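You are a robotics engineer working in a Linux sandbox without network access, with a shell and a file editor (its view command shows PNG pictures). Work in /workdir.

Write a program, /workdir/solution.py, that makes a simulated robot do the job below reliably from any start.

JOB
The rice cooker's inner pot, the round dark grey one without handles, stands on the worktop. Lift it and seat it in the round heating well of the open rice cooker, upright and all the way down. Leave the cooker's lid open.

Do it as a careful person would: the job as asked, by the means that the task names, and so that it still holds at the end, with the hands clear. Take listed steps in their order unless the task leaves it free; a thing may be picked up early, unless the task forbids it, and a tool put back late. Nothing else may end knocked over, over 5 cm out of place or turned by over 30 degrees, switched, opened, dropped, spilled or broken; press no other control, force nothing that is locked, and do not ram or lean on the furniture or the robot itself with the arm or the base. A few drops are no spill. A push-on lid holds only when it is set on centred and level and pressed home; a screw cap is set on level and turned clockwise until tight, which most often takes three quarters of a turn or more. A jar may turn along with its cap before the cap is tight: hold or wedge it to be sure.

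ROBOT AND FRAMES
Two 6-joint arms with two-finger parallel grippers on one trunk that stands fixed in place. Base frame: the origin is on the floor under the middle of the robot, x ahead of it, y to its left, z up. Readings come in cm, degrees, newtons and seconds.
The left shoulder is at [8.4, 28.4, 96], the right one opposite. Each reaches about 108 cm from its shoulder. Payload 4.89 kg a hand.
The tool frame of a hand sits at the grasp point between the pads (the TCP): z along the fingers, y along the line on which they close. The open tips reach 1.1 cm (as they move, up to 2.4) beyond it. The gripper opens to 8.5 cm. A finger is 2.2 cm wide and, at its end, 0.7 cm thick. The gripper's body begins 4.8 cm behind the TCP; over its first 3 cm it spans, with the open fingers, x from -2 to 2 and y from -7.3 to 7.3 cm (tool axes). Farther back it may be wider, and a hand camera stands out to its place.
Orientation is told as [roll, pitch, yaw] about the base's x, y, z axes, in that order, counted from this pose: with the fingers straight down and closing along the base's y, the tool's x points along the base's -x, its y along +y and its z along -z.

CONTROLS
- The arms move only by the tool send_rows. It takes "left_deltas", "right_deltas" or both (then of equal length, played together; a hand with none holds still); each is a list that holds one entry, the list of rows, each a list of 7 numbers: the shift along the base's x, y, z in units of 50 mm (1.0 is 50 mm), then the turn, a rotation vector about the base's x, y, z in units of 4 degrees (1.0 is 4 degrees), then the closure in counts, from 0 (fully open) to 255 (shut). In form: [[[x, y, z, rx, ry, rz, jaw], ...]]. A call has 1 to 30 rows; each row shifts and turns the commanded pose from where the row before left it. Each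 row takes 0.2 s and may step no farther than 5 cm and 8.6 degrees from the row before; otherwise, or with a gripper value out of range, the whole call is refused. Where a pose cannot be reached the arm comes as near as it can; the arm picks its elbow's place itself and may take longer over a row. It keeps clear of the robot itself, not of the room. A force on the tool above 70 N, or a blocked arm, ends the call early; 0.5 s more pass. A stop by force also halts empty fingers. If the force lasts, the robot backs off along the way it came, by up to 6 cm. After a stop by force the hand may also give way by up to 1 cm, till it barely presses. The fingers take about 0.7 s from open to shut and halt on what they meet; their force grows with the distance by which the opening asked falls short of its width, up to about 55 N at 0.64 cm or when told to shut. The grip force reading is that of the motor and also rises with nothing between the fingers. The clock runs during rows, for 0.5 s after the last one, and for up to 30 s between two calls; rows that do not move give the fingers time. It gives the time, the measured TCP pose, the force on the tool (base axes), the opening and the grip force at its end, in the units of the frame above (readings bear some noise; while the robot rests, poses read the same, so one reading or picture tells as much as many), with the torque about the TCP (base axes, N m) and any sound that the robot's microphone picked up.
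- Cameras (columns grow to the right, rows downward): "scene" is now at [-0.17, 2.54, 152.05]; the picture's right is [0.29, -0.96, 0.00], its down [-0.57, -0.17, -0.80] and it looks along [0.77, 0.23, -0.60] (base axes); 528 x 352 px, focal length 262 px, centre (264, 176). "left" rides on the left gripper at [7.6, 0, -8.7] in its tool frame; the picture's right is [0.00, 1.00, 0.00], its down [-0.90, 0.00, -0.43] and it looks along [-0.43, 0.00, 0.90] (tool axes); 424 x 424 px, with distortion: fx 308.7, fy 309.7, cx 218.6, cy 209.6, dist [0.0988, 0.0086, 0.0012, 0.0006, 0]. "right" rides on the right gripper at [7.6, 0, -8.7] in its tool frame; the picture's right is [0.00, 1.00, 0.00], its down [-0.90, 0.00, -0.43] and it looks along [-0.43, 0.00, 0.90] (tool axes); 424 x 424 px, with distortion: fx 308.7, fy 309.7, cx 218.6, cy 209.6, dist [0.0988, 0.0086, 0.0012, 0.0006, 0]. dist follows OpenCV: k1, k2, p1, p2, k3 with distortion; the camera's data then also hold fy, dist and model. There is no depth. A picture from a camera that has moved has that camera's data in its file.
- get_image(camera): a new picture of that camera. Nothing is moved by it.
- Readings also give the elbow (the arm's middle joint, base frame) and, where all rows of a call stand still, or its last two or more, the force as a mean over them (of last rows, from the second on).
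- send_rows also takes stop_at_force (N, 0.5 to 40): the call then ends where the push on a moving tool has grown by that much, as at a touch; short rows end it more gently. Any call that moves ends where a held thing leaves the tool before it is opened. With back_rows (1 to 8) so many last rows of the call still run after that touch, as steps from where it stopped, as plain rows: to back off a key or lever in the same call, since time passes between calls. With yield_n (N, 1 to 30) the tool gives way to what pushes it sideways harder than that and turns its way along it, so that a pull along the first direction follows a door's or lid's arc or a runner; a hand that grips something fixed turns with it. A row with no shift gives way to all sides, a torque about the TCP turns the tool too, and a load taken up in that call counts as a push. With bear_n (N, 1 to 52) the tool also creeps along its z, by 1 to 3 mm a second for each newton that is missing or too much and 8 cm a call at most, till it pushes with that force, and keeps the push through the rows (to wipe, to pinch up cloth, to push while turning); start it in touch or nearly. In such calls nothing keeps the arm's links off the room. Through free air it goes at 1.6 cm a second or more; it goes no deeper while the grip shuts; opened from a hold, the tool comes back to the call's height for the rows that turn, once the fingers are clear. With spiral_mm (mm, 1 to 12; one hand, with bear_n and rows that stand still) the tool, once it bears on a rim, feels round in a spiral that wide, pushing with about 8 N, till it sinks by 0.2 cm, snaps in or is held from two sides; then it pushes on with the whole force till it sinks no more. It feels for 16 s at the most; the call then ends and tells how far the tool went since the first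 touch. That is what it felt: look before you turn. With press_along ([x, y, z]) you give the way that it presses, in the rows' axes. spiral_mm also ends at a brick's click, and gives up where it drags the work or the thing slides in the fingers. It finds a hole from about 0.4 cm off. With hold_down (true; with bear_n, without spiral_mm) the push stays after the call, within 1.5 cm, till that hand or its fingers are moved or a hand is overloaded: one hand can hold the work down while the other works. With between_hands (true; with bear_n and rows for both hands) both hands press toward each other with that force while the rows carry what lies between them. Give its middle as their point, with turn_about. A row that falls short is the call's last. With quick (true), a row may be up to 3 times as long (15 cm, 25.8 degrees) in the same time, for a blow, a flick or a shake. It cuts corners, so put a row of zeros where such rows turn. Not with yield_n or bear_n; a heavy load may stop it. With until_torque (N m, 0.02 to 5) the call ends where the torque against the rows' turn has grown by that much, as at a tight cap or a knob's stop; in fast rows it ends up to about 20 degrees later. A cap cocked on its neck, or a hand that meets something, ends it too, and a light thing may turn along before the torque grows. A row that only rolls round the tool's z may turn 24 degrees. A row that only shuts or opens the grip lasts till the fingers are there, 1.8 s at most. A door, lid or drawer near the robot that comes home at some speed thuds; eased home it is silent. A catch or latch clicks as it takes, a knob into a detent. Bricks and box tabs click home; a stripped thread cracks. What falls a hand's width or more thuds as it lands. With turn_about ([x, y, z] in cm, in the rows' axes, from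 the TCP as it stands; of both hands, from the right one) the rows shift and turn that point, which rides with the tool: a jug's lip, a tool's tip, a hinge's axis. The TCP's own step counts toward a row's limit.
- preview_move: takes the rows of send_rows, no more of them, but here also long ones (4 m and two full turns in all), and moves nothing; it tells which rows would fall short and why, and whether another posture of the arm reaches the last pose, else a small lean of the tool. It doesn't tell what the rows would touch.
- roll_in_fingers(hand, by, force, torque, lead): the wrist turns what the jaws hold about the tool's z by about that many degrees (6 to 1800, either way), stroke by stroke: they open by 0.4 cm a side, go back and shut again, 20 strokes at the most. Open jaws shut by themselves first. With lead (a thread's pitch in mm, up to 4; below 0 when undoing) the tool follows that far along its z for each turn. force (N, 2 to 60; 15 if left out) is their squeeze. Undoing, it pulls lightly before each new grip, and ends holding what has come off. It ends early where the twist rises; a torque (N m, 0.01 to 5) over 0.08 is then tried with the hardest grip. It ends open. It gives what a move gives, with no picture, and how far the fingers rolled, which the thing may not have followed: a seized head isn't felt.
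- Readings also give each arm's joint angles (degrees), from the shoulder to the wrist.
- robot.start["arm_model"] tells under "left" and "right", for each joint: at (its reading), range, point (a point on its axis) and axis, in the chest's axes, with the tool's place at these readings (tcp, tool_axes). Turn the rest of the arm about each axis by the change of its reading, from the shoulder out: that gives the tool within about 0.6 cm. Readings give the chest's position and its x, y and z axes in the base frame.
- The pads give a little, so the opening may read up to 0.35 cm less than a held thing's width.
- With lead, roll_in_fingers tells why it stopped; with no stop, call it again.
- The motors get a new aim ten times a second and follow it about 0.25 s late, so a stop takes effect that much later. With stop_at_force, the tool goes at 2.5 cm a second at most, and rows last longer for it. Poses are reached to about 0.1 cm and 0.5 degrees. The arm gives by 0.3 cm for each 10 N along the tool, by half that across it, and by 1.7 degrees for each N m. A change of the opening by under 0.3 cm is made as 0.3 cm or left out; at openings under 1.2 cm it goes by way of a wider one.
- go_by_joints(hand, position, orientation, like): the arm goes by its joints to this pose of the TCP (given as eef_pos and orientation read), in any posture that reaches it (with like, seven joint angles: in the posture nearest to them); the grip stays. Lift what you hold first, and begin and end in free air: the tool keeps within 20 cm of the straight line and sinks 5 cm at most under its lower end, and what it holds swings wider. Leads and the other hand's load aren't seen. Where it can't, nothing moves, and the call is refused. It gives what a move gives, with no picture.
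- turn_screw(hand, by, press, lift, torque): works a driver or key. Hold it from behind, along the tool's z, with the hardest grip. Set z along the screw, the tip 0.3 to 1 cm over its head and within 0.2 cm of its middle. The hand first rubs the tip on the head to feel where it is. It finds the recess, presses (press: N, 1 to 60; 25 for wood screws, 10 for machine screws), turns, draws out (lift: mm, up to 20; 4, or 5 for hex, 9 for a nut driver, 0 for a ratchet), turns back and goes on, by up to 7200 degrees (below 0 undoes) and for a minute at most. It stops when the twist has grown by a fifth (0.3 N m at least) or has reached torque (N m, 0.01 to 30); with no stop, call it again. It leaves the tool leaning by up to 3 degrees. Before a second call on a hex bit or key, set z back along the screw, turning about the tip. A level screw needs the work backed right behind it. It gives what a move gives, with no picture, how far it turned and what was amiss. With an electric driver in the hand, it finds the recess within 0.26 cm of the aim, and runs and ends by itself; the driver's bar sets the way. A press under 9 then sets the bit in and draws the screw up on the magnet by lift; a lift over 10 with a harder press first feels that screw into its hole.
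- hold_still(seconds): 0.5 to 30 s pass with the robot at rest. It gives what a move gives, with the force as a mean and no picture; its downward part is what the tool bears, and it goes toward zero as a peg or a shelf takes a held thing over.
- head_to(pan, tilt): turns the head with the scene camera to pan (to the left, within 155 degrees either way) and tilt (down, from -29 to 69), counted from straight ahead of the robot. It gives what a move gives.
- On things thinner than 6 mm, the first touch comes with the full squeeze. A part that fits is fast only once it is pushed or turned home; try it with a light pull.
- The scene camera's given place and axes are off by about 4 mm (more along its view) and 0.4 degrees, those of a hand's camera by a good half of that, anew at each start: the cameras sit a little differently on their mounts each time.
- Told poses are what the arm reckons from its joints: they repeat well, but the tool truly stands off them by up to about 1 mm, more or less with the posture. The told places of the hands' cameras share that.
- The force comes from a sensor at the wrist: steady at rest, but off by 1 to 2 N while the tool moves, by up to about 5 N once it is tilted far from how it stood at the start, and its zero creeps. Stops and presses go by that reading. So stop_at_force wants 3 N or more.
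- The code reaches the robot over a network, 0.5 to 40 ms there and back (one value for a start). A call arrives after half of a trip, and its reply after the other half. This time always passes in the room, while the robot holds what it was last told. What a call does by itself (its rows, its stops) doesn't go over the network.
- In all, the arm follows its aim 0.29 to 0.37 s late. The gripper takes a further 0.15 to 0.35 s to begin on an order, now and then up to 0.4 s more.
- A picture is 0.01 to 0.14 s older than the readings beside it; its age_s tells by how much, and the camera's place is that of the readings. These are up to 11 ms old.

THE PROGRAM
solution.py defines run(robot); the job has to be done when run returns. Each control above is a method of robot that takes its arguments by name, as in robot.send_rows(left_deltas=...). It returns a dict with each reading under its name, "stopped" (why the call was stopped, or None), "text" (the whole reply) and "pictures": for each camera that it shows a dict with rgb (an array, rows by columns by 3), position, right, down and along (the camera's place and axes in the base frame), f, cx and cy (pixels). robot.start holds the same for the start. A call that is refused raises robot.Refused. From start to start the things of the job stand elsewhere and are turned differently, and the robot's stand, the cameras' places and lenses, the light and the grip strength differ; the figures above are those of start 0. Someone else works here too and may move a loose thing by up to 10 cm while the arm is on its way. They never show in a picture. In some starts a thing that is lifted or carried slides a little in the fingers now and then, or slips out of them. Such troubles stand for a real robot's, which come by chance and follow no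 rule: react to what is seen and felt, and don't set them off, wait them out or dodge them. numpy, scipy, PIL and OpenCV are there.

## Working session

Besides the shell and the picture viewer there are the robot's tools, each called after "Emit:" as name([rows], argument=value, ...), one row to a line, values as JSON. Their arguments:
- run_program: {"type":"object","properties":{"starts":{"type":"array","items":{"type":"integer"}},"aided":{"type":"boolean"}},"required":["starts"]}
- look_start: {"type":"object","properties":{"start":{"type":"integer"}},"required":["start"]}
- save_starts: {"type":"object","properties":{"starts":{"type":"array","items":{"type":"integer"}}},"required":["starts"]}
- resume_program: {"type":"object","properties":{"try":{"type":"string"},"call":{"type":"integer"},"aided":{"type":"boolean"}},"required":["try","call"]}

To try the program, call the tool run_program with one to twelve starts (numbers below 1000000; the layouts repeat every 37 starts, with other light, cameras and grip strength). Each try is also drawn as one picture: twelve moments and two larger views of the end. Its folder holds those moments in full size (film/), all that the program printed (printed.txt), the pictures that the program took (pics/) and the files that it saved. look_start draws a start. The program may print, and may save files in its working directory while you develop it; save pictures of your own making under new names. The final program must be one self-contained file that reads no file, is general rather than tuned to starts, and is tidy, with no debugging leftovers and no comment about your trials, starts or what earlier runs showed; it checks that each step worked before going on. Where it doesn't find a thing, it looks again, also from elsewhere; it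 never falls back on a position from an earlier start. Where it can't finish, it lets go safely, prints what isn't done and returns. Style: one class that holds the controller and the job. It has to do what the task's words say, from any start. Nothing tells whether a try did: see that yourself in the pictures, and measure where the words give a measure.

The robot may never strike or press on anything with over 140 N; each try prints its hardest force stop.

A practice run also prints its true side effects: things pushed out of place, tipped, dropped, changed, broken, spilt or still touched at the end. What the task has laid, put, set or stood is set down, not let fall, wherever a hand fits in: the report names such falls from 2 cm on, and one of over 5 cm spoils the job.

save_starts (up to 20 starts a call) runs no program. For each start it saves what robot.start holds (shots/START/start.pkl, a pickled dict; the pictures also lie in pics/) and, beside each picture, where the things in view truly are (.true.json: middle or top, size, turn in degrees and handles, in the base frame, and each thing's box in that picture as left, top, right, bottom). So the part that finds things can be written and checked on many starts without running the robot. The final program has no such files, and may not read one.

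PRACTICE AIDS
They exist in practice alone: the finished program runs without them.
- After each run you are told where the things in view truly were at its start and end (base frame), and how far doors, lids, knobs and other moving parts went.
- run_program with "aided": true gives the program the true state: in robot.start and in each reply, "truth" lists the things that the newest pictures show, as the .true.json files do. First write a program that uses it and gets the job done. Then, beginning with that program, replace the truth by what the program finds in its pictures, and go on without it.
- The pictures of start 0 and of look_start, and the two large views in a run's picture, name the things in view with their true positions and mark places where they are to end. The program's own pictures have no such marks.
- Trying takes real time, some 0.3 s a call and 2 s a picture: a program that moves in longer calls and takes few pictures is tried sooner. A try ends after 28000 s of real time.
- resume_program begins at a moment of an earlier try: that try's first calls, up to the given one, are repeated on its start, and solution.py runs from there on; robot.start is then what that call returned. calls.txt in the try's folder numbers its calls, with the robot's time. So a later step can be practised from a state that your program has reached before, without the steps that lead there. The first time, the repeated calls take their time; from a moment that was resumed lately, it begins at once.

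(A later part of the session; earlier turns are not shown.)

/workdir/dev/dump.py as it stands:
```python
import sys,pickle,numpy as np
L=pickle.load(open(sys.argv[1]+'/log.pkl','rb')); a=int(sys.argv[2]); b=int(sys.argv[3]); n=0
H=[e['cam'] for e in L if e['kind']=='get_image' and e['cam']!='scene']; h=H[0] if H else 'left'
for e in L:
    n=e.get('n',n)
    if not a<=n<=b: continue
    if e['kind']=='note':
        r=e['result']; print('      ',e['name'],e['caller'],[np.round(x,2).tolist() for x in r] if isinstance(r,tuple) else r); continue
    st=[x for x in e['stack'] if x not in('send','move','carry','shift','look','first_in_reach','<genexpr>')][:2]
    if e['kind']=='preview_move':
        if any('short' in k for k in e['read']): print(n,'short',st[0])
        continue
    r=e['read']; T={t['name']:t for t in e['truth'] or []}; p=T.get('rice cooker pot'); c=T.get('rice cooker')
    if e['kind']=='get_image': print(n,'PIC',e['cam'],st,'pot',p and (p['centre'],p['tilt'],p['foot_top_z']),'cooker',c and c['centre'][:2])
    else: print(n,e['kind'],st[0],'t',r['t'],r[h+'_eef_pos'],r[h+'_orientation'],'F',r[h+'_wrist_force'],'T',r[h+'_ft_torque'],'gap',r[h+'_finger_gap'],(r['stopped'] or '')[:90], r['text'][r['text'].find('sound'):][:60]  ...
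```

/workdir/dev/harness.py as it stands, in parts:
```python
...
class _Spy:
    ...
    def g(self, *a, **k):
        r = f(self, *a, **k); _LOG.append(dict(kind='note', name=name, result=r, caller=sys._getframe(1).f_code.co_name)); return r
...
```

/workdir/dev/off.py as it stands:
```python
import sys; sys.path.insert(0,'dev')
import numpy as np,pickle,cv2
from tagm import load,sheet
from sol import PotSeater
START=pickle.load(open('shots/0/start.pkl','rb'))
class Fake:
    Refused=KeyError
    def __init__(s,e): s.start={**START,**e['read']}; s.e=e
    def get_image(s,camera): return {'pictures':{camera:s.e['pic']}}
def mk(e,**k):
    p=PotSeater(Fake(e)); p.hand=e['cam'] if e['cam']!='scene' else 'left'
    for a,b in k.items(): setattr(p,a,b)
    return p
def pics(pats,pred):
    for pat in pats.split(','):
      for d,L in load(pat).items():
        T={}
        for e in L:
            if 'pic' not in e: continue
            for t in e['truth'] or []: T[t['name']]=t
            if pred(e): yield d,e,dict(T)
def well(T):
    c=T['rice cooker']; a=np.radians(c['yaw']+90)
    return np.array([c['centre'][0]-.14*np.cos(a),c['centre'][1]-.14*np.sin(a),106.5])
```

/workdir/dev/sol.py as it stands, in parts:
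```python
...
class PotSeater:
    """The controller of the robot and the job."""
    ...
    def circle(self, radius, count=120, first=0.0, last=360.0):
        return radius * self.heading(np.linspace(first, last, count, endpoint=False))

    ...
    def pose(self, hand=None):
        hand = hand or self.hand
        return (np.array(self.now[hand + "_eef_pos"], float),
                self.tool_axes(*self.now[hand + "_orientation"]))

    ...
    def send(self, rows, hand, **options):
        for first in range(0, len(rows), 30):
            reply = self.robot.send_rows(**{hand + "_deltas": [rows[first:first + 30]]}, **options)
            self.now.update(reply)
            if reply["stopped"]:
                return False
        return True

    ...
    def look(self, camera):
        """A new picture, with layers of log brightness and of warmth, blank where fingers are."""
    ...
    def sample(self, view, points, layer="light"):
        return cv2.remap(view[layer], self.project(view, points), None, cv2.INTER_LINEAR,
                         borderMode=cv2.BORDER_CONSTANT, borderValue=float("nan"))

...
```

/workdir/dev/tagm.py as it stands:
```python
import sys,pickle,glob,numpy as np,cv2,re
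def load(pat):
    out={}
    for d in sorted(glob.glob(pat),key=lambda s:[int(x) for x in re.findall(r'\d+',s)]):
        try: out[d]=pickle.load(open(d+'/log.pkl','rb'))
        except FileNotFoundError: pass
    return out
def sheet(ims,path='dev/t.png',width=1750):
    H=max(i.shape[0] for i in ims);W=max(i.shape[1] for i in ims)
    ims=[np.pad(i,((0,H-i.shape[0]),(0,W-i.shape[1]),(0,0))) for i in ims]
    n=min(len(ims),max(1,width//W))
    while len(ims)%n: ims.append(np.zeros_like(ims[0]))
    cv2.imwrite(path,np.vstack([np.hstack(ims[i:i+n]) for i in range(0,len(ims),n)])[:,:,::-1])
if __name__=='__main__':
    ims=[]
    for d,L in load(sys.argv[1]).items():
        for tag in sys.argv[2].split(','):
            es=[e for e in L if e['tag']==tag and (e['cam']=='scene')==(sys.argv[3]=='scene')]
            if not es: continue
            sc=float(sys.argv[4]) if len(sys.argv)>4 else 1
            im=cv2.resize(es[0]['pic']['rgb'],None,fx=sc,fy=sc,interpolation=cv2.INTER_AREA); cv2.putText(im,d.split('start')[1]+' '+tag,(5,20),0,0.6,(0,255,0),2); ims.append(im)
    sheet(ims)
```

Emit:
run_program(starts=[41,48,71,72,73,38,39,40,42,43,44,45])

```text
start 41: the program ran to its end; ended at 74 s after 66 calls; force stops 0; side effects: none; picture: runs/013_start41/film.png
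truly, at the start (base frame, cm): rice cooker pot middle [51.1, -53.9, 94.1], turned 41.0 degrees; rice cooker stop key middle [78.6, -36.4, 100.7], slid to -0.0 (shut 0.0, open 0.3); rice cooker cook key middle [78.6, -31.4, 100.7], slid to -0.0 (shut 0.0, open 0.3)
truly, at the end (base frame, cm): rice cooker pot middle [93.1, -33.9, 98.6], turned 58.0 degrees
truly, parts that move: rice cooker stop key slides from 0 (shut) to 3 (open) mm: -0 at the start, -0 to -0 on the way, -0 at the end; rice cooker cook key slides from 0 (shut) to 3 (open) mm: -0 at the start, -0 to -0 on the way, -0 at the end; rice cooker lid turns from 0 (shut) to 92 (open) degrees: 91.5 at the start, 91.5 to 91.5 on the way, 91.5 at the end
Done: the pot is seated in the well and the lid is open.

start 48: the program ran to its end; ended at 94 s after 76 calls; force stops 0; side effects: none; picture: runs/013_start48/film.png
truly, at the start (base frame, cm): rice cooker pot middle [75.8, 6.3, 94.1], turned 1.0 degrees; rice cooker middle [90.1, 42.1, 97.0], turned -45.0 degrees
truly, at the end (base frame, cm): rice cooker pot middle [90.0, 41.9, 98.6], turned 30.0 degrees; rice cooker well top [90.0, 42.0, 91.5], turned -45.0 degrees
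truly, parts that move: rice cooker lid turns from 0 (shut) to 92 (open) degrees: 91.5 at the start, 91.5 to 91.6 on the way, 91.6 at the end; rice cooker cook key slides from 0 (shut) to 3 (open) mm: -0 at the start, -0 to -0 on the way, -0 at the end; rice cooker stop key slides from 0 (shut) to 3 (open) mm: -0 at the start, -0 to -0 on the way, -0 at the end
Done: the pot is seated in the well and the lid is open.

start 71: the program ran to its end; ended at 83 s after 71 calls; force stops 0; side effects: none; picture: runs/013_start71/film.png
truly, at the start (base frame, cm): rice cooker pot middle [70.9, 7.6, 94.1], turned 72.0 degrees; rice cooker cook key middle [72.8, 38.3, 100.7], slid to -0.0 (shut 0.0, open 0.3); rice cooker stop key middle [76.4, 34.8, 100.7], slid to -0.0 (shut 0.0, open 0.3); rice cooker middle [85.1, 47.1, 97.0], turned -45.0 degrees
truly, at the end (base frame, cm): rice cooker pot middle [84.7, 47.1, 98.6], turned 100.0 degrees; rice cooker well top [85.0, 47.0, 91.5], turned -45.0 degrees; rice cooker cook key middle [72.8, 38.4, 100.7], slid to -0.0 (shut 0.0, open 0.3)
truly, parts that move: rice cooker cook key slides from 0 (shut) to 3 (open) mm: -0 at the start, -0 to -0 on the way, -0 at the end; rice cooker stop key slides from 0 (shut) to 3 (open) mm: -0 at the start, -0 to -0 on the way, -0 at the end; rice cooker lid turns from 0 (shut) to 92 (open) degrees: 91.5 at the start, 91.5 to 91.6 on the way, 91.6 at the end
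Done: the pot is seated in the well and the lid is open.

start 72: the program ran to its end; ended at 75 s after 56 calls; force stops 0; side effects: none; picture: runs/013_start72/film.png
truly, at the start (base frame, cm): rice cooker pot middle [72.3, 2.5, 94.1], turned -74.0 degrees; rice cooker middle [85.1, 47.1, 97.0], turned -45.0 degrees; rice cooker lid middle [96.1, 58.0, 121.6], turned to 91.5 degrees (shut 0.0, open 92.0)
truly, at the end (base frame, cm): rice cooker pot middle [84.7, 46.9, 98.6], turned -42.0 degrees; rice cooker well top [85.0, 47.0, 91.5], turned -45.0 degrees; rice cooker cook key middle [72.8, 38.3, 100.7], slid to -0.0 (shut 0.0, open 0.3)
truly, parts that move: rice cooker lid turns from 0 (shut) to 92 (open) degrees: 91.5 at the start, 91.5 to 91.5 on the way, 91.5 at the end; rice cooker cook key slides from 0 (shut) to 3 (open) mm: -0 at the start, -0 to -0 on the way, -0 at the end; rice cooker stop key slides from 0 (shut) to 3 (open) mm: -0 at the start, -0 to -0 on the way, -0 at the end
Done: the pot is seated in the well and the lid is open.

start 73: the program ran to its end; ended at 72 s after 56 calls; force stops 0; side effects: none; picture: runs/013_start73/film.png
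truly, at the start (base frame, cm): rice cooker pot middle [73.3, 8.6, 94.1], turned -62.0 degrees; rice cooker cook key middle [72.8, 38.3, 100.7], slid to -0.0 (shut 0.0, open 0.3); rice cooker middle [85.1, 47.1, 97.0], turned -45.0 degrees; rice cooker lid middle [96.1, 58.0, 121.6], turned to 91.5 degrees (shut 0.0, open 92.0)
truly, at the end (base frame, cm): rice cooker pot middle [85.2, 47.1, 98.6], turned -42.0 degrees; rice cooker well top [85.0, 47.0, 91.5], turned -45.0 degrees; rice cooker cook key middle [72.8, 38.3, 100.7], slid to -0.0 (shut 0.0, open 0.3)
truly, parts that move: rice cooker cook key slides from 0 (shut) to 3 (open) mm: -0 at the start, -0 to -0 on the way, -0 at the end; rice cooker lid turns from 0 (shut) to 92 (open) degrees: 91.5 at the start, 91.5 to 91.5 on the way, 91.5 at the end; rice cooker stop key slides from 0 (shut) to 3 (open) mm: -0 at the start, -0 to -0 on the way, -0 at the end
Done: the pot is seated in the well and the lid is open.

start 38: the program ran to its end; ended at 72 s after 56 calls; force stops 0; side effects: none; picture: runs/013_start38/film.png
truly, at the start (base frame, cm): rice cooker pot middle [75.7, 8.2, 94.1], turned -88.0 degrees; rice cooker cook key middle [72.8, 38.3, 100.7], slid to -0.0 (shut 0.0, open 0.3); rice cooker stop key middle [76.4, 34.8, 100.7], slid to -0.0 (shut 0.0, open 0.3); rice cooker middle [85.1, 47.1, 97.0], turned -45.0 degrees; rice cooker lid middle [96.1, 58.0, 121.6], turned to 91.5 degrees (shut 0.0, open 92.0)
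truly, at the end (base frame, cm): rice cooker pot middle [84.7, 47.2, 98.6], turned -73.0 degrees; rice cooker well top [85.0, 47.0, 91.5], turned -45.0 degrees; rice cooker cook key middle [72.8, 38.4, 100.7], slid to -0.0 (shut 0.0, open 0.3)
truly, parts that move: rice cooker cook key slides from 0 (shut) to 3 (open) mm: -0 at the start, -0 to -0 on the way, -0 at the end; rice cooker stop key slides from 0 (shut) to 3 (open) mm: -0 at the start, -0 to -0 on the way, -0 at the end; rice cooker lid turns from 0 (shut) to 92 (open) degrees: 91.5 at the start, 91.5 to 91.5 on the way, 91.5 at the end
Done: the pot is seated in the well and the lid is open.

start 39: the program ran to its end; ended at 72 s after 56 calls; force stops 0; side effects: none; picture: runs/013_start39/film.png
truly, at the start (base frame, cm): rice cooker pot middle [71.0, 0.5, 94.1], turned -144.0 degrees; rice cooker cook key middle [72.8, 38.3, 100.7], slid to -0.0 (shut 0.0, open 0.3); rice cooker stop key middle [76.4, 34.8, 100.7], slid to -0.0 (shut 0.0, open 0.3)
truly, at the end (base frame, cm): rice cooker pot middle [84.7, 47.2, 98.6], turned -100.0 degrees; rice cooker well top [85.0, 47.0, 91.5], turned -45.0 degrees; rice cooker cook key middle [72.8, 38.4, 100.7], slid to -0.0 (shut 0.0, open 0.3)
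truly, parts that move: rice cooker cook key slides from 0 (shut) to 3 (open) mm: -0 at the start, -0 to -0 on the way, -0 at the end; rice cooker stop key slides from 0 (shut) to 3 (open) mm: -0 at the start, -0 to -0 on the way, -0 at the end; rice cooker lid turns from 0 (shut) to 92 (open) degrees: 91.5 at the start, 91.5 to 91.5 on the way, 91.5 at the end
Done: the pot is seated in the well and the lid is open.

start 40: the program ran to its end; ended at 76 s after 61 calls; force stops 0; side effects: none; picture: runs/013_start40/film.png
truly, at the start (base frame, cm): rice cooker pot middle [70.5, -4.0, 94.1], turned -116.0 degrees; rice cooker cook key middle [72.8, 43.3, 100.7], slid to -0.0 (shut 0.0, open 0.3)
truly, at the end (base frame, cm): rice cooker pot middle [85.0, 52.1, 98.6], turned -66.0 degrees; rice cooker well top [85.0, 52.0, 91.5], turned -45.0 degrees; rice cooker cook key middle [72.8, 43.4, 100.7], slid to -0.0 (shut 0.0, open 0.3)
truly, parts that move: rice cooker cook key slides from 0 (shut) to 3 (open) mm: -0 at the start, -0 to -0 on the way, -0 at the end; rice cooker lid turns from 0 (shut) to 92 (open) degrees: 91.5 at the start, 91.5 to 91.5 on the way, 91.5 at the end; rice cooker stop key slides from 0 (shut) to 3 (open) mm: -0 at the start, -0 to -0 on the way, -0 at the end
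Done: the pot is seated in the well and the lid is open.

start 42: the program ran to its end; ended at 86 s after 68 calls; force stops 0; side effects: none; picture: runs/013_start42/film.png
truly, at the start (base frame, cm): rice cooker pot middle [71.3, 15.0, 94.1], turned 38.0 degrees
truly, at the end (base frame, cm): rice cooker pot middle [84.9, 51.9, 98.6], turned 71.0 degrees; rice cooker well top [85.0, 52.0, 91.5], turned -45.0 degrees; rice cooker cook key middle [72.8, 43.3, 100.7], slid to -0.0 (shut 0.0, open 0.3)
truly, parts that move: rice cooker lid turns from 0 (shut) to 92 (open) degrees: 91.5 at the start, 91.5 to 91.5 on the way, 91.5 at the end; rice cooker cook key slides from 0 (shut) to 3 (open) mm: -0 at the start, -0 to -0 on the way, -0 at the end; rice cooker stop key slides from 0 (shut) to 3 (open) mm: -0 at the start, -0 to -0 on the way, -0 at the end
Done: the pot is seated in the well and the lid is open.

start 43: the program ran to its end; ended at 83 s after 67 calls; force stops 0; side effects: none; picture: runs/013_start43/film.png
truly, at the start (base frame, cm): rice cooker pot middle [70.0, 0.5, 94.1], turned -9.0 degrees; rice cooker cook key middle [72.8, 38.3, 100.7], slid to -0.0 (shut 0.0, open 0.3); rice cooker stop key middle [76.4, 34.8, 100.7], slid to -0.0 (shut 0.0, open 0.3); rice cooker middle [85.1, 47.1, 97.0], turned -45.0 degrees
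truly, at the end (base frame, cm): rice cooker pot middle [85.0, 46.9, 98.6], turned 20.0 degrees; rice cooker well top [85.0, 47.0, 91.5], turned -45.0 degrees; rice cooker cook key middle [72.8, 38.3, 100.7], slid to -0.0 (shut 0.0, open 0.3)
truly, parts that move: rice cooker cook key slides from 0 (shut) to 3 (open) mm: -0 at the start, -0 to -0 on the way, -0 at the end; rice cooker stop key slides from 0 (shut) to 3 (open) mm: -0 at the start, -0 to -0 on the way, -0 at the end; rice cooker lid turns from 0 (shut) to 92 (open) degrees: 91.5 at the start, 91.5 to 91.5 on the way, 91.5 at the end
Done: the pot is seated in the well and the lid is open.

start 44: the program ran to its end; ended at 77 s after 56 calls; force stops 0; side effects: none; picture: runs/013_start44/film.png
truly, at the start (base frame, cm): rice cooker pot middle [72.3, 6.3, 94.1], turned -167.0 degrees; rice cooker middle [85.1, 47.1, 97.0], turned -45.0 degrees; rice cooker lid middle [96.1, 58.0, 121.6], turned to 91.5 degrees (shut 0.0, open 92.0)
truly, at the end (base frame, cm): rice cooker pot middle [84.5, 46.9, 98.6], turned -130.0 degrees; rice cooker well top [84.8, 47.0, 91.5], turned -45.0 degrees; rice cooker cook key middle [72.6, 38.3, 100.7], slid to -0.0 (shut 0.0, open 0.3)
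truly, parts that move: rice cooker lid turns from 0 (shut) to 92 (open) degrees: 91.5 at the start, 91.5 to 91.5 on the way, 91.5 at the end; rice cooker cook key slides from 0 (shut) to 3 (open) mm: -0 at the start, -0 to -0 on the way, -0 at the end; rice cooker stop key slides from 0 (shut) to 3 (open) mm: -0 at the start, -0 to -0 on the way, -0 at the end
Done: the pot is seated in the well and the lid is open.

start 45: the program ran to its end; ended at 76 s after 56 calls; force stops 0; side effects: none; picture: runs/013_start45/film.png
truly, at the start (base frame, cm): rice cooker pot middle [72.7, 1.2, 94.1], turned -164.0 degrees; rice cooker cook key middle [72.8, 38.3, 100.7], slid to -0.0 (shut 0.0, open 0.3); rice cooker stop key middle [76.4, 34.8, 100.7], slid to -0.0 (shut 0.0, open 0.3)
truly, at the end (base frame, cm): rice cooker pot middle [85.1, 47.0, 98.6], turned -132.0 degrees; rice cooker well top [84.9, 47.0, 91.5], turned -45.0 degrees; rice cooker cook key middle [72.8, 38.3, 100.7], slid to -0.0 (shut 0.0, open 0.3)
truly, parts that move: rice cooker cook key slides from 0 (shut) to 3 (open) mm: -0 at the start, -0 to -0 on the way, -0 at the end; rice cooker stop key slides from 0 (shut) to 3 (open) mm: -0 at the start, -0 to -0 on the way, -0 at the end; rice cooker lid turns from 0 (shut) to 92 (open) degrees: 91.5 at the start, 91.5 to 91.5 on the way, 91.5 at the end
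Done: the pot is seated in the well and the lid is open.
```

```bash
cd /workdir && diff <(cat dev/sol.py dev/harness.py) solution.py && echo same && python3 - <<'E'
import sys; sys.path.insert(0,'dev')
import pickle,glob,numpy as np
from off import mk
for d in sorted(glob.glob('runs/013_*')):
    L=pickle.load(open(d+'/log.pkl','rb'))
    sh=[];q={}
    last=None;well=None
    for e in L:
        if 'pic' in e: last=e
        if e['kind']=='note' and e['name']=='fit':
            q.setdefault(e['caller'],[]).append(round(float(e['result'][1]),2))
            if e['caller']=='measure_ring': well=e['result'][0]
        if e['kind']=='note' and e['name']=='pot_in_well':
            p=mk(last,well=well); v=p.look(last['cam'])
            light=lambda *r:p.sample(v,np.stack([well+p.circle(x) for x in r]))
            ring,ins=light(p.RING_INNER+.5),np.nanmedian(light(3,6,8.5))
            s=np.nanmedian(ring)-ins
            sh.append((round(float(s),2),round(float(np.sum(ring-ins<s/3)/np.isfinite(ring).sum()),2)))
    F=max(np.linalg.norm(e['read'].get(h+'_wrist_force',[0])) for e in L if 'read' in e and e['kind']=='send_rows' for h in('left','right'))
    print(d[9:],sh,'maxF %.1f'%F,'ring',q['measure_ring'],'rim',q['measure_rim'],'hold',min(q['measure_hold']))
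E
```

```text
same
start38 [(1.22, 0.0), (1.76, 0.0)] maxF 4.2 ring [0.57, 0.78, 0.53] rim [0.67, 0.99, 0.99] hold 0.96
start39 [(1.21, 0.0), (1.76, 0.0)] maxF 4.2 ring [0.8, 0.73, 0.78] rim [0.84, 1.0, 1.0] hold 0.99
start40 [(1.19, 0.0), (1.9, 0.0)] maxF 4.3 ring [0.79, 0.84, 0.78] rim [0.37, 0.63, 1.0, 1.0] hold 0.97
start41 [(1.12, 0.0), (1.76, 0.0)] maxF 3.9 ring [0.72, 0.88, 0.74] rim [0.81, 0.98, 0.99] hold 1.0
start42 [(1.19, 0.0), (1.8, 0.0)] maxF 3.2 ring [0.63, 0.79, 0.65] rim [0.8, 1.0, 0.31, 0.71, 1.0, 0.96] hold 1.0
start43 [(1.1, 0.0), (1.83, 0.0)] maxF 4.2 ring [0.62, 0.84, 0.63] rim [0.81, 1.0, 0.51, 0.74, 1.0, 1.0] hold 0.99
start44 [(1.23, 0.0), (1.73, 0.0)] maxF 4.1 ring [0.66, 0.78, 0.63] rim [0.85, 1.0, 1.0] hold 0.99
start45 [(0.99, 0.0), (1.78, 0.0)] maxF 3.9 ring [0.51, 0.75, 0.54] rim [0.79, 1.0, 1.0] hold 0.98
start48 [(1.12, 0.0), (1.8, 0.0)] maxF 4.6 ring [0.81, 0.86, 0.82] rim [0.85, 1.0, 0.43, 0.78, 1.0, 1.0] hold 0.99
start71 [(1.27, 0.0), (1.77, 0.0)] maxF 4.1 ring [0.68, 0.83, 0.84, 0.68] rim [0.87, 0.93, 0.89, 1.0, 1.0] hold 0.98
start72 [(1.21, 0.0), (1.78, 0.0)] maxF 4.3 ring [0.82, 0.82, 0.82] rim [0.89, 1.0, 0.99] hold 0.99
start73 [(1.2, 0.0), (1.85, 0.0)] maxF 3.8 ring [0.51, 0.83, 0.48] rim [0.71, 1.0, 0.96] hold 0.98
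```

View /workdir/runs/013_start48/film.png

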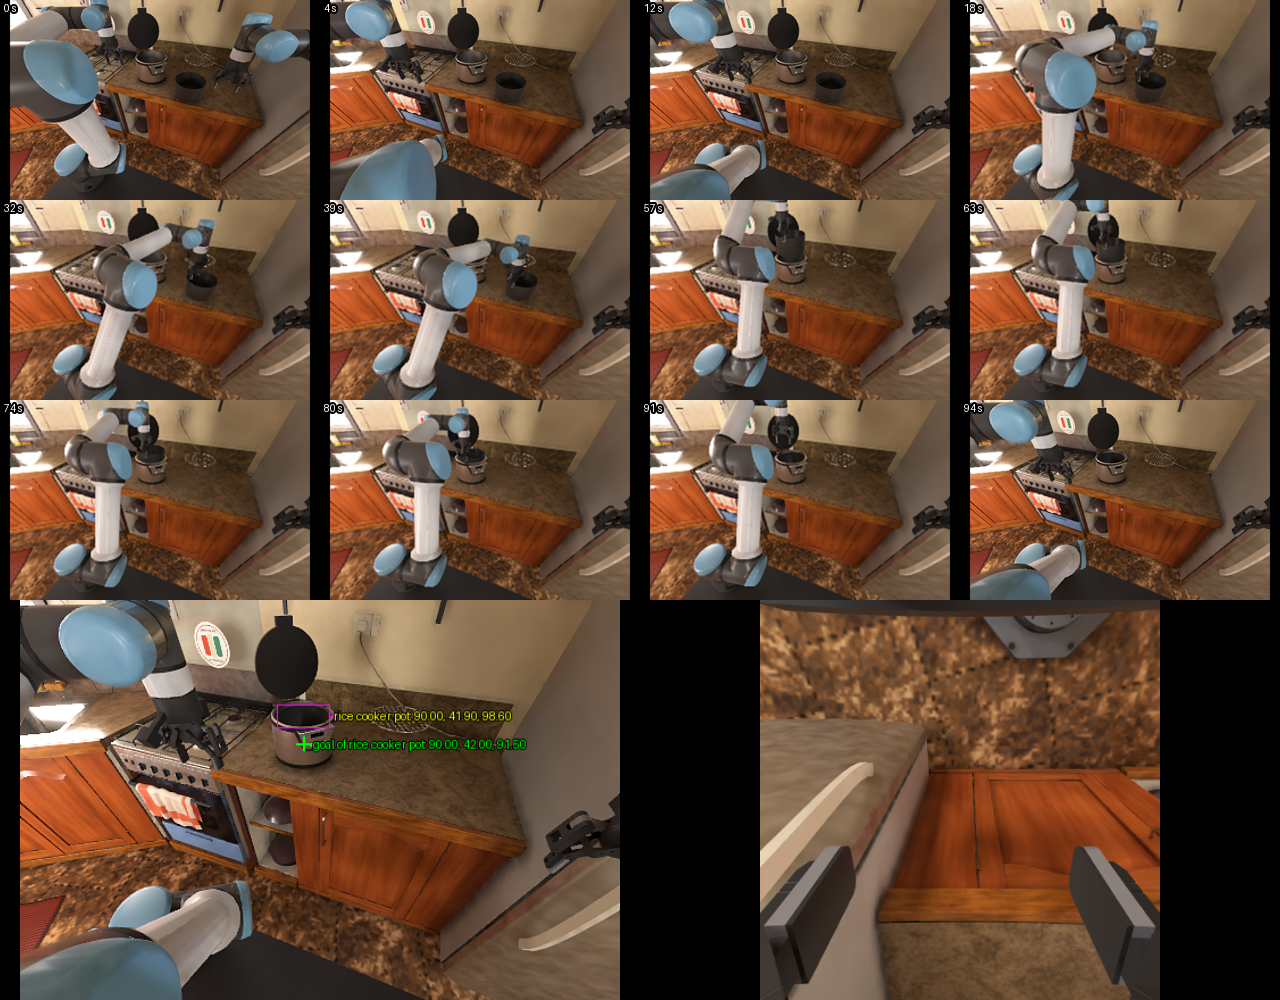

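```bash
cd /workdir && python3 - <<'E'
import pickle,glob,numpy as np
for s in range(37):
    S=pickle.load(open(f'shots/{s}/start.pkl','rb'))
    ch=np.array(S['chest position']);ax=np.array(S['chest axes'])
    pv=ch+np.array(S['arm_model']['right']['point'][0])@ax
    p=np.array(S['right_eef_pos']);d=(p-pv)[:2];g=pv[:2]+27*d/np.linalg.norm(d)
    print(s,'R',p,'->',g.round(1),'| L',S['left_eef_pos'],'chest',ch[2])
E
for d in runs/011_start11 runs/013_start48 runs/011_start4 runs/013_start41; do python3 dev/dump.py $d 0 2 | cut -c1-160; done
```

```text
0 R [ 47.33  -2.76 115.08] -> [ 25.6 -23.4] | L [48.71, 35.84, 114.19] chest 95.99
1 R [ 47.38  -1.57 113.65] -> [ 25.3 -23.1] | L [51.93, 41.37, 123.09] chest 95.99
2 R [ 47.38  -1.27 115.93] -> [ 25.2 -23.1] | L [48.27, 41.65, 114.75] chest 96.0
3 R [ 47.02  -6.21 113.94] -> [ 26.4 -24.2] | L [48.93, 47.21, 120.6] chest 95.98
4 R [ 39.35 -50.64 122.2 ] -> [ 32.1 -48.8] | L [38.27, -6.59, 122.1] chest 96.0
5 R [ 38.73   2.07 121.52] -> [ 22.1 -20.3] | L [51.67, 58.01, 115.57] chest 95.98
6 R [ 30.28 -46.15 119.45] -> [ 32.6 -46.5] | L [44.9, 33.56, 123.13] chest 96.0
7 R [ 47.41   0.43 117.83] -> [ 24.9 -22.7] | L [46.87, 40.04, 121.04] chest 96.01
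8 R [ 38.67  -3.35 121.17] -> [ 23.4 -21.4] | L [49.67, 40.5, 120.22] chest 96.0
9 R [ 47.23  -4.36 115.47] -> [ 25.9 -23.8] | L [61.25, 46.11, 114.35] chest 96.0
10 R [ 47.12  -5.93 118.11] -> [ 26.3 -24.2] | L [49.69, 53.74, 115.23] chest 96.0
11 R [ 47.29  -3.62 118.06] -> [ 25.8 -23.6] | L [42.64, 36.39, 118.93] chest 96.02
12 R [ 30.46 -44.07 119.04] -> [ 32.9 -44.3] | L [41.83, 50.12, 115.52] chest 96.01
13 R [ 38.66  -3.85 120.54] -> [ 23.6 -21.5] | L [54.23, 47.85, 114.19] chest 95.99
14 R [ 46.4   -9.79 116.68] -> [ 27.1 -25.2] | L [50.66, 43.63, 120.66] chest 96.02
15 R [ 47.18  -4.75 117.17] -> [ 26.  -23.9] | L [53.46, 37.01, 119.65] chest 96.0
16 R [ 47.03  -6.34 115.43] -> [ 26.4 -24.3] | L [44.94, 45.42, 115.3] chest 95.98
17 R [ 47.39  -2.31 112.71] -> [ 25.5 -23.3] | L [57.79, 54.54, 118.3] chest 95.99
18 R [ 38.72  -2.41 121.3 ] -> [ 23.2 -21.2] | L [56.7, 52.29, 113.67] chest 96.01
19 R [ 46.41  -9.66 117.23] -> [ 27.1 -25.1] | L [46.0, 32.09, 114.42] chest 95.99
20 R [ 46.68  -8.39 114.48] -> [ 26.8 -24.8] | L [50.73, 40.95, 115.88] chest 95.99
21 R [ 47.39   0.31 114.71] -> [ 24.9 -22.7] | L [53.21, 44.0, 114.3] chest 95.99
22 R [ 38.8   -0.58 121.16] -> [ 22.8 -20.8] | L [47.12, 42.15, 116.72] chest 96.0
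23 R [ 38.68   3.41 122.95] -> [ 21.8 -20.1] | L [47.18, 45.87, 118.64] chest 96.02
24 R [ 30.65 -46.64 115.64] -> [ 32.5 -47. ] | L [52.81, 38.85, 116.73] chest 95.99
25 R [ 47.02  -5.94 118.27] -> [ 26.3 -24.2] | L [57.62, 35.89, 115.59] chest 95.99
26 R [ 46.86  -7.45 113.89] -> [ 26.6 -24.6] | L [58.33, 42.04, 117.88] chest 95.99
27 R [ 47.43  -0.49 115.2 ] -> [ 25.1 -22.9] | L [51.99, 39.1, 117.4] chest 95.99
28 R [ 47.38  -1.83 112.61] -> [ 25.4 -23.2] | L [49.38, 43.96, 112.92] chest 96.01
29 R [ 38.47  -5.48 120.95] -> [ 23.9 -21.8] | L [49.03, 46.48, 122.87] chest 96.0
30 R [ 47.37  -3.05 117.6 ] -> [ 25.7 -23.5] | L [47.08, 52.93, 119.4] chest 95.99
31 R [ 38.71  -2.38 122.21] -> [ 23.2 -21.2] | L [44.82, 33.69, 122.43] chest 96.0
32 R [ 47.12  -5.45 115.58] -> [ 26.2 -24.1] | L [40.66, 38.55, 123.46] chest 96.0
33 R [ 38.56  -3.73 120.78] -> [ 23.5 -21.4] | L [47.99, 41.87, 115.44] chest 96.0
34 R [ 46.91  -7.17 116.23] -> [ 26.6 -24.5] | L [42.91, 36.12, 120.14] chest 95.99
35 R [ 47.19  -4.86 115.01] -> [ 26.1 -23.9] | L [45.01, 41.76, 117.14] chest 95.99
36 R [ 47.02  -6.31 113.91] -> [ 26.4 -24.3] | L [57.73, 55.04, 114.1] chest 96.01
1 send_rows tuck t 1.3 [32.67, 37.87, 120.02] [0.0, -0.2, 0.0] F [0.0, -0.2, 0.4] T [0.02, -0.02, -0.02] gap 8.53  
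2 send_rows tuck t 3.6 [32.71, 37.89, 120.0] [0.0, 0.0, 0.0] F [-0.1, -0.3, -0.1] T [0.02, -0.01, -0.02] gap 8.53  
1 send_rows tuck t 1.9 [32.54, 46.84, 119.94] [0.0, -0.2, 0.0] F [-0.2, 0.3, 0.0] T [-0.02, -0.02, 0.0] gap 8.51  
2 send_rows tuck t 4.2 [32.58, 46.84, 119.96] [0.0, 0.0, 0.0] F [-0.2, -0.5, -0.4] T [0.07, -0.01, 0.01] gap 8.51  
1 send_rows tuck t 2.2 [39.37, -50.65, 122.18] [0.0, 0.0, 0.1] F [-0.3, -0.5, -0.5] T [0.07, -0.05, 0.01] gap 8.51  
2 send_rows tuck t 3.3 [32.17, -48.78, 119.99] [0.0, -0.2, 0.0] F [0.7, 0.2, 0.2] T [-0.02, 0.09, 0.0] gap 8.51  
1 send_rows tuck t 2.7 [45.78, -49.8, 116.58] [0.0, 0.0, 0.0] F [0.4, -0.4, 0.0] T [0.04, 0.06, 0.0] gap 8.52  
2 send_rows tuck t 4.2 [32.49, -47.22, 120.01] [0.0, -0.2, 0.0] F [0.2, -0.5, -0.3] T [0.07, 0.03, 0.01] gap 8.52  
```

```bash
cd /workdir && cat > dev/fault.py <<'E'

# ---- development only: emulate a trouble once, chosen by the start pose ----
_MODES = __MODES__
_carry = PotSeater.carry
def _faulty(self, pose, step=2.0, touch=None):
    key = round(self.robot.start['left_eef_pos'][0], 2)
    mode = _MODES.get(key)
    if mode is not None and not getattr(self, '_done', False):
        if mode == 'abort' and touch == 4 and pose[0][2] < 117:
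            self._done = True; print('FAULT abort'); raise RuntimeError('emulated')
        if mode != 'abort' and touch == 5:
            self._done = True; print('FAULT drop at', mode)
            p, a = self.pose()
            if mode: _carry(self, (p + mode * (pose[0] - p), pose[1] if mode > .4 else a), step)
            self.send([[0, 0, 0, 0, 0, 0, 225]] * 4, self.hand)
            self.send([[0, 0, 0, 0, 0, 0, 255]] * 6, self.hand)
            raise RuntimeError('emulated slip')
    return _carry(self, pose, step, touch)
PotSeater.carry = _faulty
E
cat > dev/mkfault.py <<'E'
import sys,pickle
M={}
for a in sys.argv[1:]:
    s,m=a.split(':'); M[round(pickle.load(open(f'shots/{s}/start.pkl','rb'))['left_eef_pos'][0],2)]=m if m=='abort' else float(m)
open('solution.py','w').write(open('dev/sol.py').read()+open('dev/fault.py').read().replace('__MODES__',repr(M))+open('dev/harness.py').read())
print(M)
E
python3 dev/mkfault.py 1:abort 2:0 3:0 5:0.25 7:0.5 8:0.7 9:0.85 10:1
```

```text
{51.93: 'abort', 48.27: 0.0, 48.93: 0.0, 51.67: 0.25, 46.87: 0.5, 49.67: 0.7, 61.25: 0.85, 49.69: 1.0}
```

Emit:
run_program(starts=[1,2,3,5,7,8,9,10], aided=true)

```text
start 1: the program ran to its end; ended at 132 s after 94 calls; force stops 0; side effects: none; picture: runs/014_start1/film.png
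truly, at the start (base frame, cm): rice cooker pot middle [75.7, 8.2, 94.1], turned -88.0 degrees; rice cooker cook key middle [72.8, 38.3, 100.7], slid to -0.0 (shut 0.0, open 0.3); rice cooker stop key middle [76.4, 34.8, 100.7], slid to -0.0 (shut 0.0, open 0.3); rice cooker middle [85.1, 47.1, 97.0], turned -45.0 degrees
truly, at the end (base frame, cm): rice cooker pot middle [84.9, 46.7, 98.6], turned -81.0 degrees; rice cooker well top [84.9, 47.0, 91.5], turned -45.0 degrees; rice cooker cook key middle [72.7, 38.3, 100.7], slid to -0.0 (shut 0.0, open 0.3)
truly, parts that move: rice cooker cook key slides from 0 (shut) to 3 (open) mm: -0 at the start, -0 to -0 on the way, -0 at the end; rice cooker stop key slides from 0 (shut) to 3 (open) mm: -0 at the start, -0 to -0 on the way, -0 at the end; rice cooker lid turns from 0 (shut) to 92 (open) degrees: 91.5 at the start, 91.5 to 91.6 on the way, 91.6 at the end
FAULT abort
Setback: emulated
  stop 41 put_back t 61.0 stopped in row 10 (left hand): the force on the tool changed by as muc
Done: the pot is seated in the well and the lid is open.

start 2: the program ran to its end; ended at 112 s after 88 calls; force stops 0; side effects: none; picture: runs/014_start2/film.png
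truly, at the start (base frame, cm): rice cooker pot middle [71.0, 0.5, 94.1], turned -144.0 degrees; rice cooker cook key middle [72.8, 38.3, 100.7], slid to -0.0 (shut 0.0, open 0.3); rice cooker stop key middle [76.4, 34.8, 100.7], slid to -0.0 (shut 0.0, open 0.3); rice cooker middle [85.1, 47.1, 97.0], turned -45.0 degrees
truly, at the end (base frame, cm): rice cooker pot middle [85.0, 47.1, 98.6], turned -101.0 degrees; rice cooker well top [85.0, 47.0, 91.5], turned -45.0 degrees; rice cooker cook key middle [72.8, 38.3, 100.7], slid to -0.0 (shut 0.0, open 0.3)
truly, parts that move: rice cooker cook key slides from 0 (shut) to 3 (open) mm: -0 at the start, -0 to -0 on the way, -0 at the end; rice cooker stop key slides from 0 (shut) to 3 (open) mm: -0 at the start, -0 to -0 on the way, -0 at the end; rice cooker lid turns from 0 (shut) to 92 (open) degrees: 91.5 at the start, 91.5 to 91.5 on the way, 91.5 at the end
FAULT drop at 0.0
Setback: emulated slip
Done: the pot is seated in the well and the lid is open.

start 3: the program ran to its end; ended at 115 s after 88 calls; force stops 0; side effects: none; picture: runs/014_start3/film.png
truly, at the start (base frame, cm): rice cooker pot middle [70.5, -4.0, 94.1], turned -116.0 degrees; rice cooker cook key middle [72.8, 43.3, 100.7], slid to -0.0 (shut 0.0, open 0.3); rice cooker stop key middle [76.4, 39.8, 100.7], slid to -0.0 (shut 0.0, open 0.3); rice cooker middle [85.1, 52.1, 97.0], turned -45.0 degrees
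truly, at the end (base frame, cm): rice cooker pot middle [85.0, 52.0, 98.6], turned -69.0 degrees; rice cooker well top [85.0, 52.0, 91.5], turned -45.0 degrees; rice cooker cook key middle [72.8, 43.3, 100.7], slid to -0.0 (shut 0.0, open 0.3)
truly, parts that move: rice cooker cook key slides from 0 (shut) to 3 (open) mm: -0 at the start, -0 to -0 on the way, -0 at the end; rice cooker stop key slides from 0 (shut) to 3 (open) mm: -0 at the start, -0 to -0 on the way, -0 at the end; rice cooker lid turns from 0 (shut) to 92 (open) degrees: 91.5 at the start, 91.5 to 91.5 on the way, 91.5 at the end
FAULT drop at 0.0
Setback: emulated slip
Done: the pot is seated in the well and the lid is open.

start 5: the program ran to its end; ended at 136 s after 127 calls; force stops 0; side effects: none; picture: runs/014_start5/film.png
truly, at the start (base frame, cm): rice cooker pot middle [71.3, 15.0, 94.1], turned 38.0 degrees; rice cooker middle [85.1, 52.1, 97.0], turned -45.0 degrees
truly, at the end (base frame, cm): rice cooker pot middle [85.2, 17.5, 97.9], turned 1.0 degrees; rice cooker well top [85.0, 52.0, 91.5], turned -45.0 degrees; rice cooker cook key middle [72.8, 43.3, 100.7], slid to -0.0 (shut 0.0, open 0.3)
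truly, parts that move: rice cooker lid turns from 0 (shut) to 92 (open) degrees: 91.5 at the start, 91.5 to 91.5 on the way, 91.5 at the end; rice cooker cook key slides from 0 (shut) to 3 (open) mm: -0 at the start, -0 to -0 on the way, -0 at the end; rice cooker stop key slides from 0 (shut) to 3 (open) mm: -0 at the start, -0 to -0 on the way, -0 at the end
FAULT drop at 0.25
Setback: emulated slip
Setback: the pot wasn't found standing on the worktop
Setback: the pot wasn't found standing on the worktop
Setback: the pot wasn't found standing on the worktop
Setback: the pot wasn't found standing on the worktop
Setback: the pot wasn't found standing on the worktop
Not done: the pot isn't seated, because the pot wasn't found standing on the worktop.

start 7: the program ran to its end; ended at 145 s after 139 calls; force stops 0; side effects: grill rack was pushed out of place; picture: runs/014_start7/film.png
truly, at the start (base frame, cm): rice cooker pot middle [72.3, 6.3, 94.1], turned -167.0 degrees; rice cooker cook key middle [72.8, 38.3, 100.7], slid to -0.0 (shut 0.0, open 0.3); rice cooker stop key middle [76.4, 34.8, 100.7], slid to -0.0 (shut 0.0, open 0.3)
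truly, at the end (base frame, cm): rice cooker pot middle [83.7, 22.1, 98.6], turned -144.0 degrees; rice cooker well top [85.0, 47.0, 91.5], turned -45.0 degrees; rice cooker cook key middle [72.7, 38.5, 100.7], slid to -0.0 (shut 0.0, open 0.3)
truly, parts that move: rice cooker cook key slides from 0 (shut) to 3 (open) mm: -0 at the start, -0 to -0 on the way, -0 at the end; rice cooker stop key slides from 0 (shut) to 3 (open) mm: -0 at the start, -0 to -0 on the way, -0 at the end; rice cooker lid turns from 0 (shut) to 92 (open) degrees: 91.5 at the start, 91.5 to 91.7 on the way, 91.7 at the end
FAULT drop at 0.5
Setback: emulated slip
Setback: the pot wasn't found standing on the worktop
Setback: the pot wasn't found standing on the worktop
Setback: the pot wasn't found standing on the worktop
Setback: the pot wasn't found standing on the worktop
Setback: the pot wasn't found standing on the worktop
Not done: the pot isn't seated, because the pot wasn't found standing on the worktop.

start 8: the program ran to its end; ended at 150 s after 133 calls; force stops 0; side effects: none; picture: runs/014_start8/film.png
truly, at the start (base frame, cm): rice cooker pot middle [72.7, 1.2, 94.1], turned -164.0 degrees; rice cooker cook key middle [72.8, 38.3, 100.7], slid to -0.0 (shut 0.0, open 0.3); rice cooker stop key middle [76.4, 34.8, 100.7], slid to -0.0 (shut 0.0, open 0.3); rice cooker middle [85.1, 47.1, 97.0], turned -45.0 degrees
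truly, at the end (base frame, cm): rice cooker pot middle [82.2, 36.5, 113.6], turned -121.0 degrees; rice cooker well top [85.0, 47.0, 91.5], turned -45.0 degrees; rice cooker cook key middle [72.8, 38.4, 100.7], slid to -0.0 (shut 0.0, open 0.3)
truly, parts that move: rice cooker cook key slides from 0 (shut) to 3 (open) mm: -0 at the start, -0 to -0 on the way, -0 at the end; rice cooker stop key slides from 0 (shut) to 3 (open) mm: -0 at the start, -0 to -0 on the way, -0 at the end; rice cooker lid turns from 0 (shut) to 92 (open) degrees: 91.5 at the start, 91.5 to 91.6 on the way, 91.6 at the end
  stop 24 _faulty t 28.3 stopped in row 5 (left hand): the held thing left the tool; the comman
Setback: the pot slipped out of the fingers
  stop 43 _faulty t 52.0 stopped in row 4 (left hand): the held thing left the tool; the comman
Setback: the pot slipped out of the fingers
FAULT drop at 0.7
Setback: emulated slip
Setback: the pot wasn't found standing on the worktop
Setback: the pot wasn't found standing on the worktop
Setback: the pot wasn't found standing on the worktop
Not done: the pot isn't seated, because the pot wasn't found standing on the worktop.

start 9: the program ran to its end; ended at 137 s after 127 calls; force stops 0; side effects: none; picture: runs/014_start9/film.png
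truly, at the start (base frame, cm): rice cooker pot middle [75.8, 0.5, 94.1], turned -7.0 degrees; rice cooker middle [85.1, 42.1, 97.0], turned -45.0 degrees; rice cooker lid middle [96.1, 53.0, 121.6], turned to 91.5 degrees (shut 0.0, open 92.0)
truly, at the end (base frame, cm): rice cooker pot middle [85.2, 42.1, 109.1], turned 12.0 degrees
truly, parts that move: rice cooker lid turns from 0 (shut) to 92 (open) degrees: 91.5 at the start, 91.5 to 92 on the way, 92 at the end; rice cooker cook key slides from 0 (shut) to 3 (open) mm: -0 at the start, -0 to -0 on the way, -0 at the end; rice cooker stop key slides from 0 (shut) to 3 (open) mm: -0 at the start, -0 to -0 on the way, -0 at the end
FAULT drop at 0.85
Setback: emulated slip
Setback: the pot wasn't found standing on the worktop
Setback: the pot wasn't found standing on the worktop
Setback: the pot wasn't found standing on the worktop
Setback: the pot wasn't found standing on the worktop
Setback: the pot wasn't found standing on the worktop
Not done: the pot isn't seated, because the pot wasn't found standing on the worktop.

start 10: the program ran to its end; ended at 51 s after 37 calls; force stops 0; side effects: none; picture: runs/014_start10/film.png
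truly, at the start (base frame, cm): rice cooker pot middle [70.2, 10.3, 94.1], turned 85.0 degrees; rice cooker cook key middle [72.8, 38.3, 100.7], slid to -0.0 (shut 0.0, open 0.3); rice cooker middle [85.1, 47.1, 97.0], turned -45.0 degrees
truly, at the end (base frame, cm): rice cooker pot middle [85.0, 47.4, 98.6], turned 106.0 degrees; rice cooker well top [85.0, 47.0, 91.5], turned -45.0 degrees; rice cooker cook key middle [72.8, 38.4, 100.7], slid to -0.0 (shut 0.0, open 0.3)
truly, parts that move: rice cooker cook key slides from 0 (shut) to 3 (open) mm: -0 at the start, -0 to -0 on the way, -0 at the end; rice cooker lid turns from 0 (shut) to 92 (open) degrees: 91.5 at the start, 91.5 to 91.6 on the way, 91.6 at the end; rice cooker stop key slides from 0 (shut) to 3 (open) mm: -0 at the start, -0 to -0 on the way, -0 at the end
FAULT drop at 1.0
Setback: emulated slip
Done: the pot is seated in the well and the lid is open.
```

```bash
cd /workdir && cat dev/sol.py dev/harness.py > solution.py && python3 - <<'E'
from PIL import Image
ims=[Image.open(f'runs/014_start{s}/film.png').crop((120,620,520,900)) for s in (5,7,8,9)]
o=Image.new('RGB',(800,560))
for i,m in enumerate(ims): o.paste(m,(i%2*400,i//2*280))
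o.save('dev/t.png')
E
python3 dev/dump.py runs/014_start8 20 48 | grep -v fit | cut -c1-170
```

```text
20 send_rows set_jaw t 25.4 [63.87, 6.69, 101.55] [0.5, -0.1, -121.2] F [0.7, 1.0, 0.3] T [-0.1, -0.08, 0.12] gap 0.28  
21 PIC left ['take_pot', 'run'] pot ([72.6, 0.9, 94.1], 0, [87.0, 101.2]) cooker None
22 send_rows _faulty t 26.9 [63.82, 6.63, 105.59] [-0.1, 0.2, -121.4] F [0.7, 0.1, -4.3] T [0.19, 0.39, -0.01] gap 0.28  
24 send_rows _faulty t 28.3 [67.21, 13.89, 105.75] [0.1, -0.1, -115.1] F [0.0, 0.1, -0.2] T [0.0, -0.02, 0.01] gap 0.0 stopped in row 5 (left hand): the held thing left t
25 send_rows set_jaw t 30.6 [67.21, 13.9, 105.75] [0.1, -0.1, -115.0] F [0.2, -0.3, -0.7] T [0.05, 0.04, 0.0] gap 1.08  
26 send_rows let_go t 32.4 [67.18, 13.9, 111.78] [0.2, -0.1, -115.0] F [0.3, 0.3, -0.4] T [-0.03, 0.03, -0.01] gap 1.08  
28 send_rows rise t 33.7 [67.18, 13.89, 121.98] [0.2, -0.1, -115.0] F [0.7, 0.1, -1.1] T [-0.02, 0.1, 0.0] gap 1.08  
30 send_rows view_from_above t 37.7 [74.31, 46.24, 121.97] [-0.2, 0.0, 3.4] F [0.8, 0.0, 0.2] T [-0.01, 0.11, 0.0] gap 8.52  
31 PIC left ['view_from_above', 'close_look'] pot ([72.1, 4.0, 94.1], 0, [87.0, 101.2]) cooker [85.1, 47.1]
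       pot_in_well inspect_well False
33 send_rows view_from_above t 40.7 [61.81, 7.98, 118.17] [0.2, 0.2, -31.1] F [0.9, 0.2, -0.2] T [-0.04, 0.14, 0.0] gap 8.52  
34 PIC left ['view_from_above', 'close_look'] pot ([72.1, 4.0, 94.1], 0, [87.0, 101.2]) cooker None
36 send_rows straddle_wall t 44.1 [63.21, 9.21, 108.7] [-0.1, 0.1, -120.2] F [0.8, 0.0, -0.2] T [0.0, 0.09, 0.02] gap 6.52  
37 PIC left ['straddle_wall', 'take_pot'] pot ([72.1, 4.0, 94.1], 0, [87.0, 101.2]) cooker None
39 send_rows straddle_wall t 47.8 [63.1, 9.39, 101.67] [0.1, -0.4, -119.7] F [0.2, 0.2, 0.0] T [-0.02, 0.04, 0.0] gap 6.52  
40 PIC left ['straddle_wall', 'take_pot'] pot ([72.1, 4.0, 94.1], 0, [87.0, 101.2]) cooker [85.1, 47.1]
41 send_rows set_jaw t 50.7 [63.1, 9.39, 101.66] [0.4, -0.4, -119.7] F [1.0, 0.1, -0.2] T [-0.12, -0.02, 0.0] gap 0.28  
42 PIC left ['take_pot', 'run'] pot ([72.8, 5.2, 94.1], 0, [87.0, 101.2]) cooker [85.1, 47.1]
43 send_rows _faulty t 52.0 [63.05, 9.35, 105.68] [0.1, -0.4, -119.7] F [0.9, -0.2, -1.4] T [0.03, 0.13, -0.01] gap 0.0 stopped in row 4 (left hand): the held thing left 
44 send_rows set_jaw t 54.3 [63.06, 9.35, 105.68] [0.1, -0.4, -119.7] F [0.7, -0.4, -1.4] T [0.06, 0.1, -0.01] gap 1.08  
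45 send_rows let_go t 56.1 [63.03, 9.37, 111.68] [0.2, -0.4, -119.7] F [1.0, 0.0, -1.8] T [0.01, 0.14, -0.01] gap 1.08  
47 send_rows rise t 57.4 [63.05, 9.36, 121.98] [0.2, -0.4, -119.7] F [0.8, 0.3, -0.7] T [-0.04, 0.12, -0.02] gap 1.08  
```

View /workdir/dev/t.png

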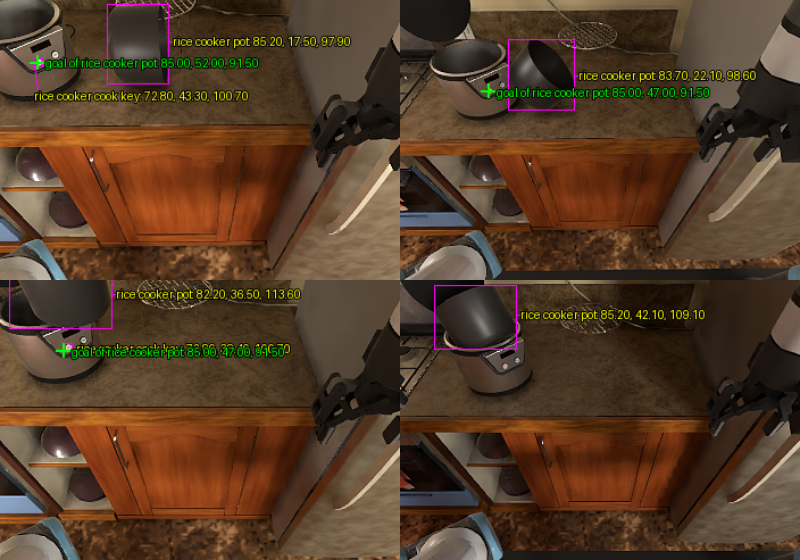

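```bash
cd /workdir && python3 - <<'E'
import pickle,glob,numpy as np
rows=[]
for d in sorted(glob.glob('runs/01[1-4]_*')):
    L=[e for e in pickle.load(open(d+'/log.pkl','rb')) if e['kind']=='send_rows']
    cur=None
    for e in L:
        r=e['read']; h='right' if d.endswith(('start4','start41')) else 'left'
        if 'set_jaw' in e['stack'] and 'take_pot' in e['stack']:
            cur=[d[5:],r[h+'_finger_gap'],r[h+'_grasp_force'],r[h+'_eef_pos'][2],False]; rows.append(cur)
        if cur and 'left the tool' in str(r['stopped']): cur[4]=True
ok=np.array([r[1:4] for r in rows if not r[4]])
print(len(ok),'held: gap',np.percentile(ok[:,0],[0,25,50,75,100]),'force',np.percentile(ok[:,1],[0,10,25,50,75,100]),'z',np.percentile(ok[:,2],[0,50,100]))
for r in rows:
    if r[4]: print(r)
print(sorted((round(r[2]),r[1]) for r in rows if not r[4])[:12])
E
```

```text
50 held: gap [0.27   0.28   0.29   0.4525 0.61  ] force [41.    44.69  47.8   51.2   56.175 60.7  ] z [101.5  101.59 101.74]
['011_start21', 0.61, 61.8, 101.58, True]
['012_start21', 0.61, 62.2, 101.58, True]
['012_start21', 0.29, 58.1, 101.68, True]
['012_start31', 0.36, 54.3, 101.66, True]
['014_start8', 0.28, 52.3, 101.55, True]
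['014_start8', 0.28, 52.0, 101.66, True]
[(41, 0.29), (42, 0.29), (44, 0.29), (44, 0.53), (45, 0.27), (45, 0.28), (45, 0.29), (45, 0.3), (46, 0.27), (46, 0.52), (47, 0.29), (47, 0.52)]
```

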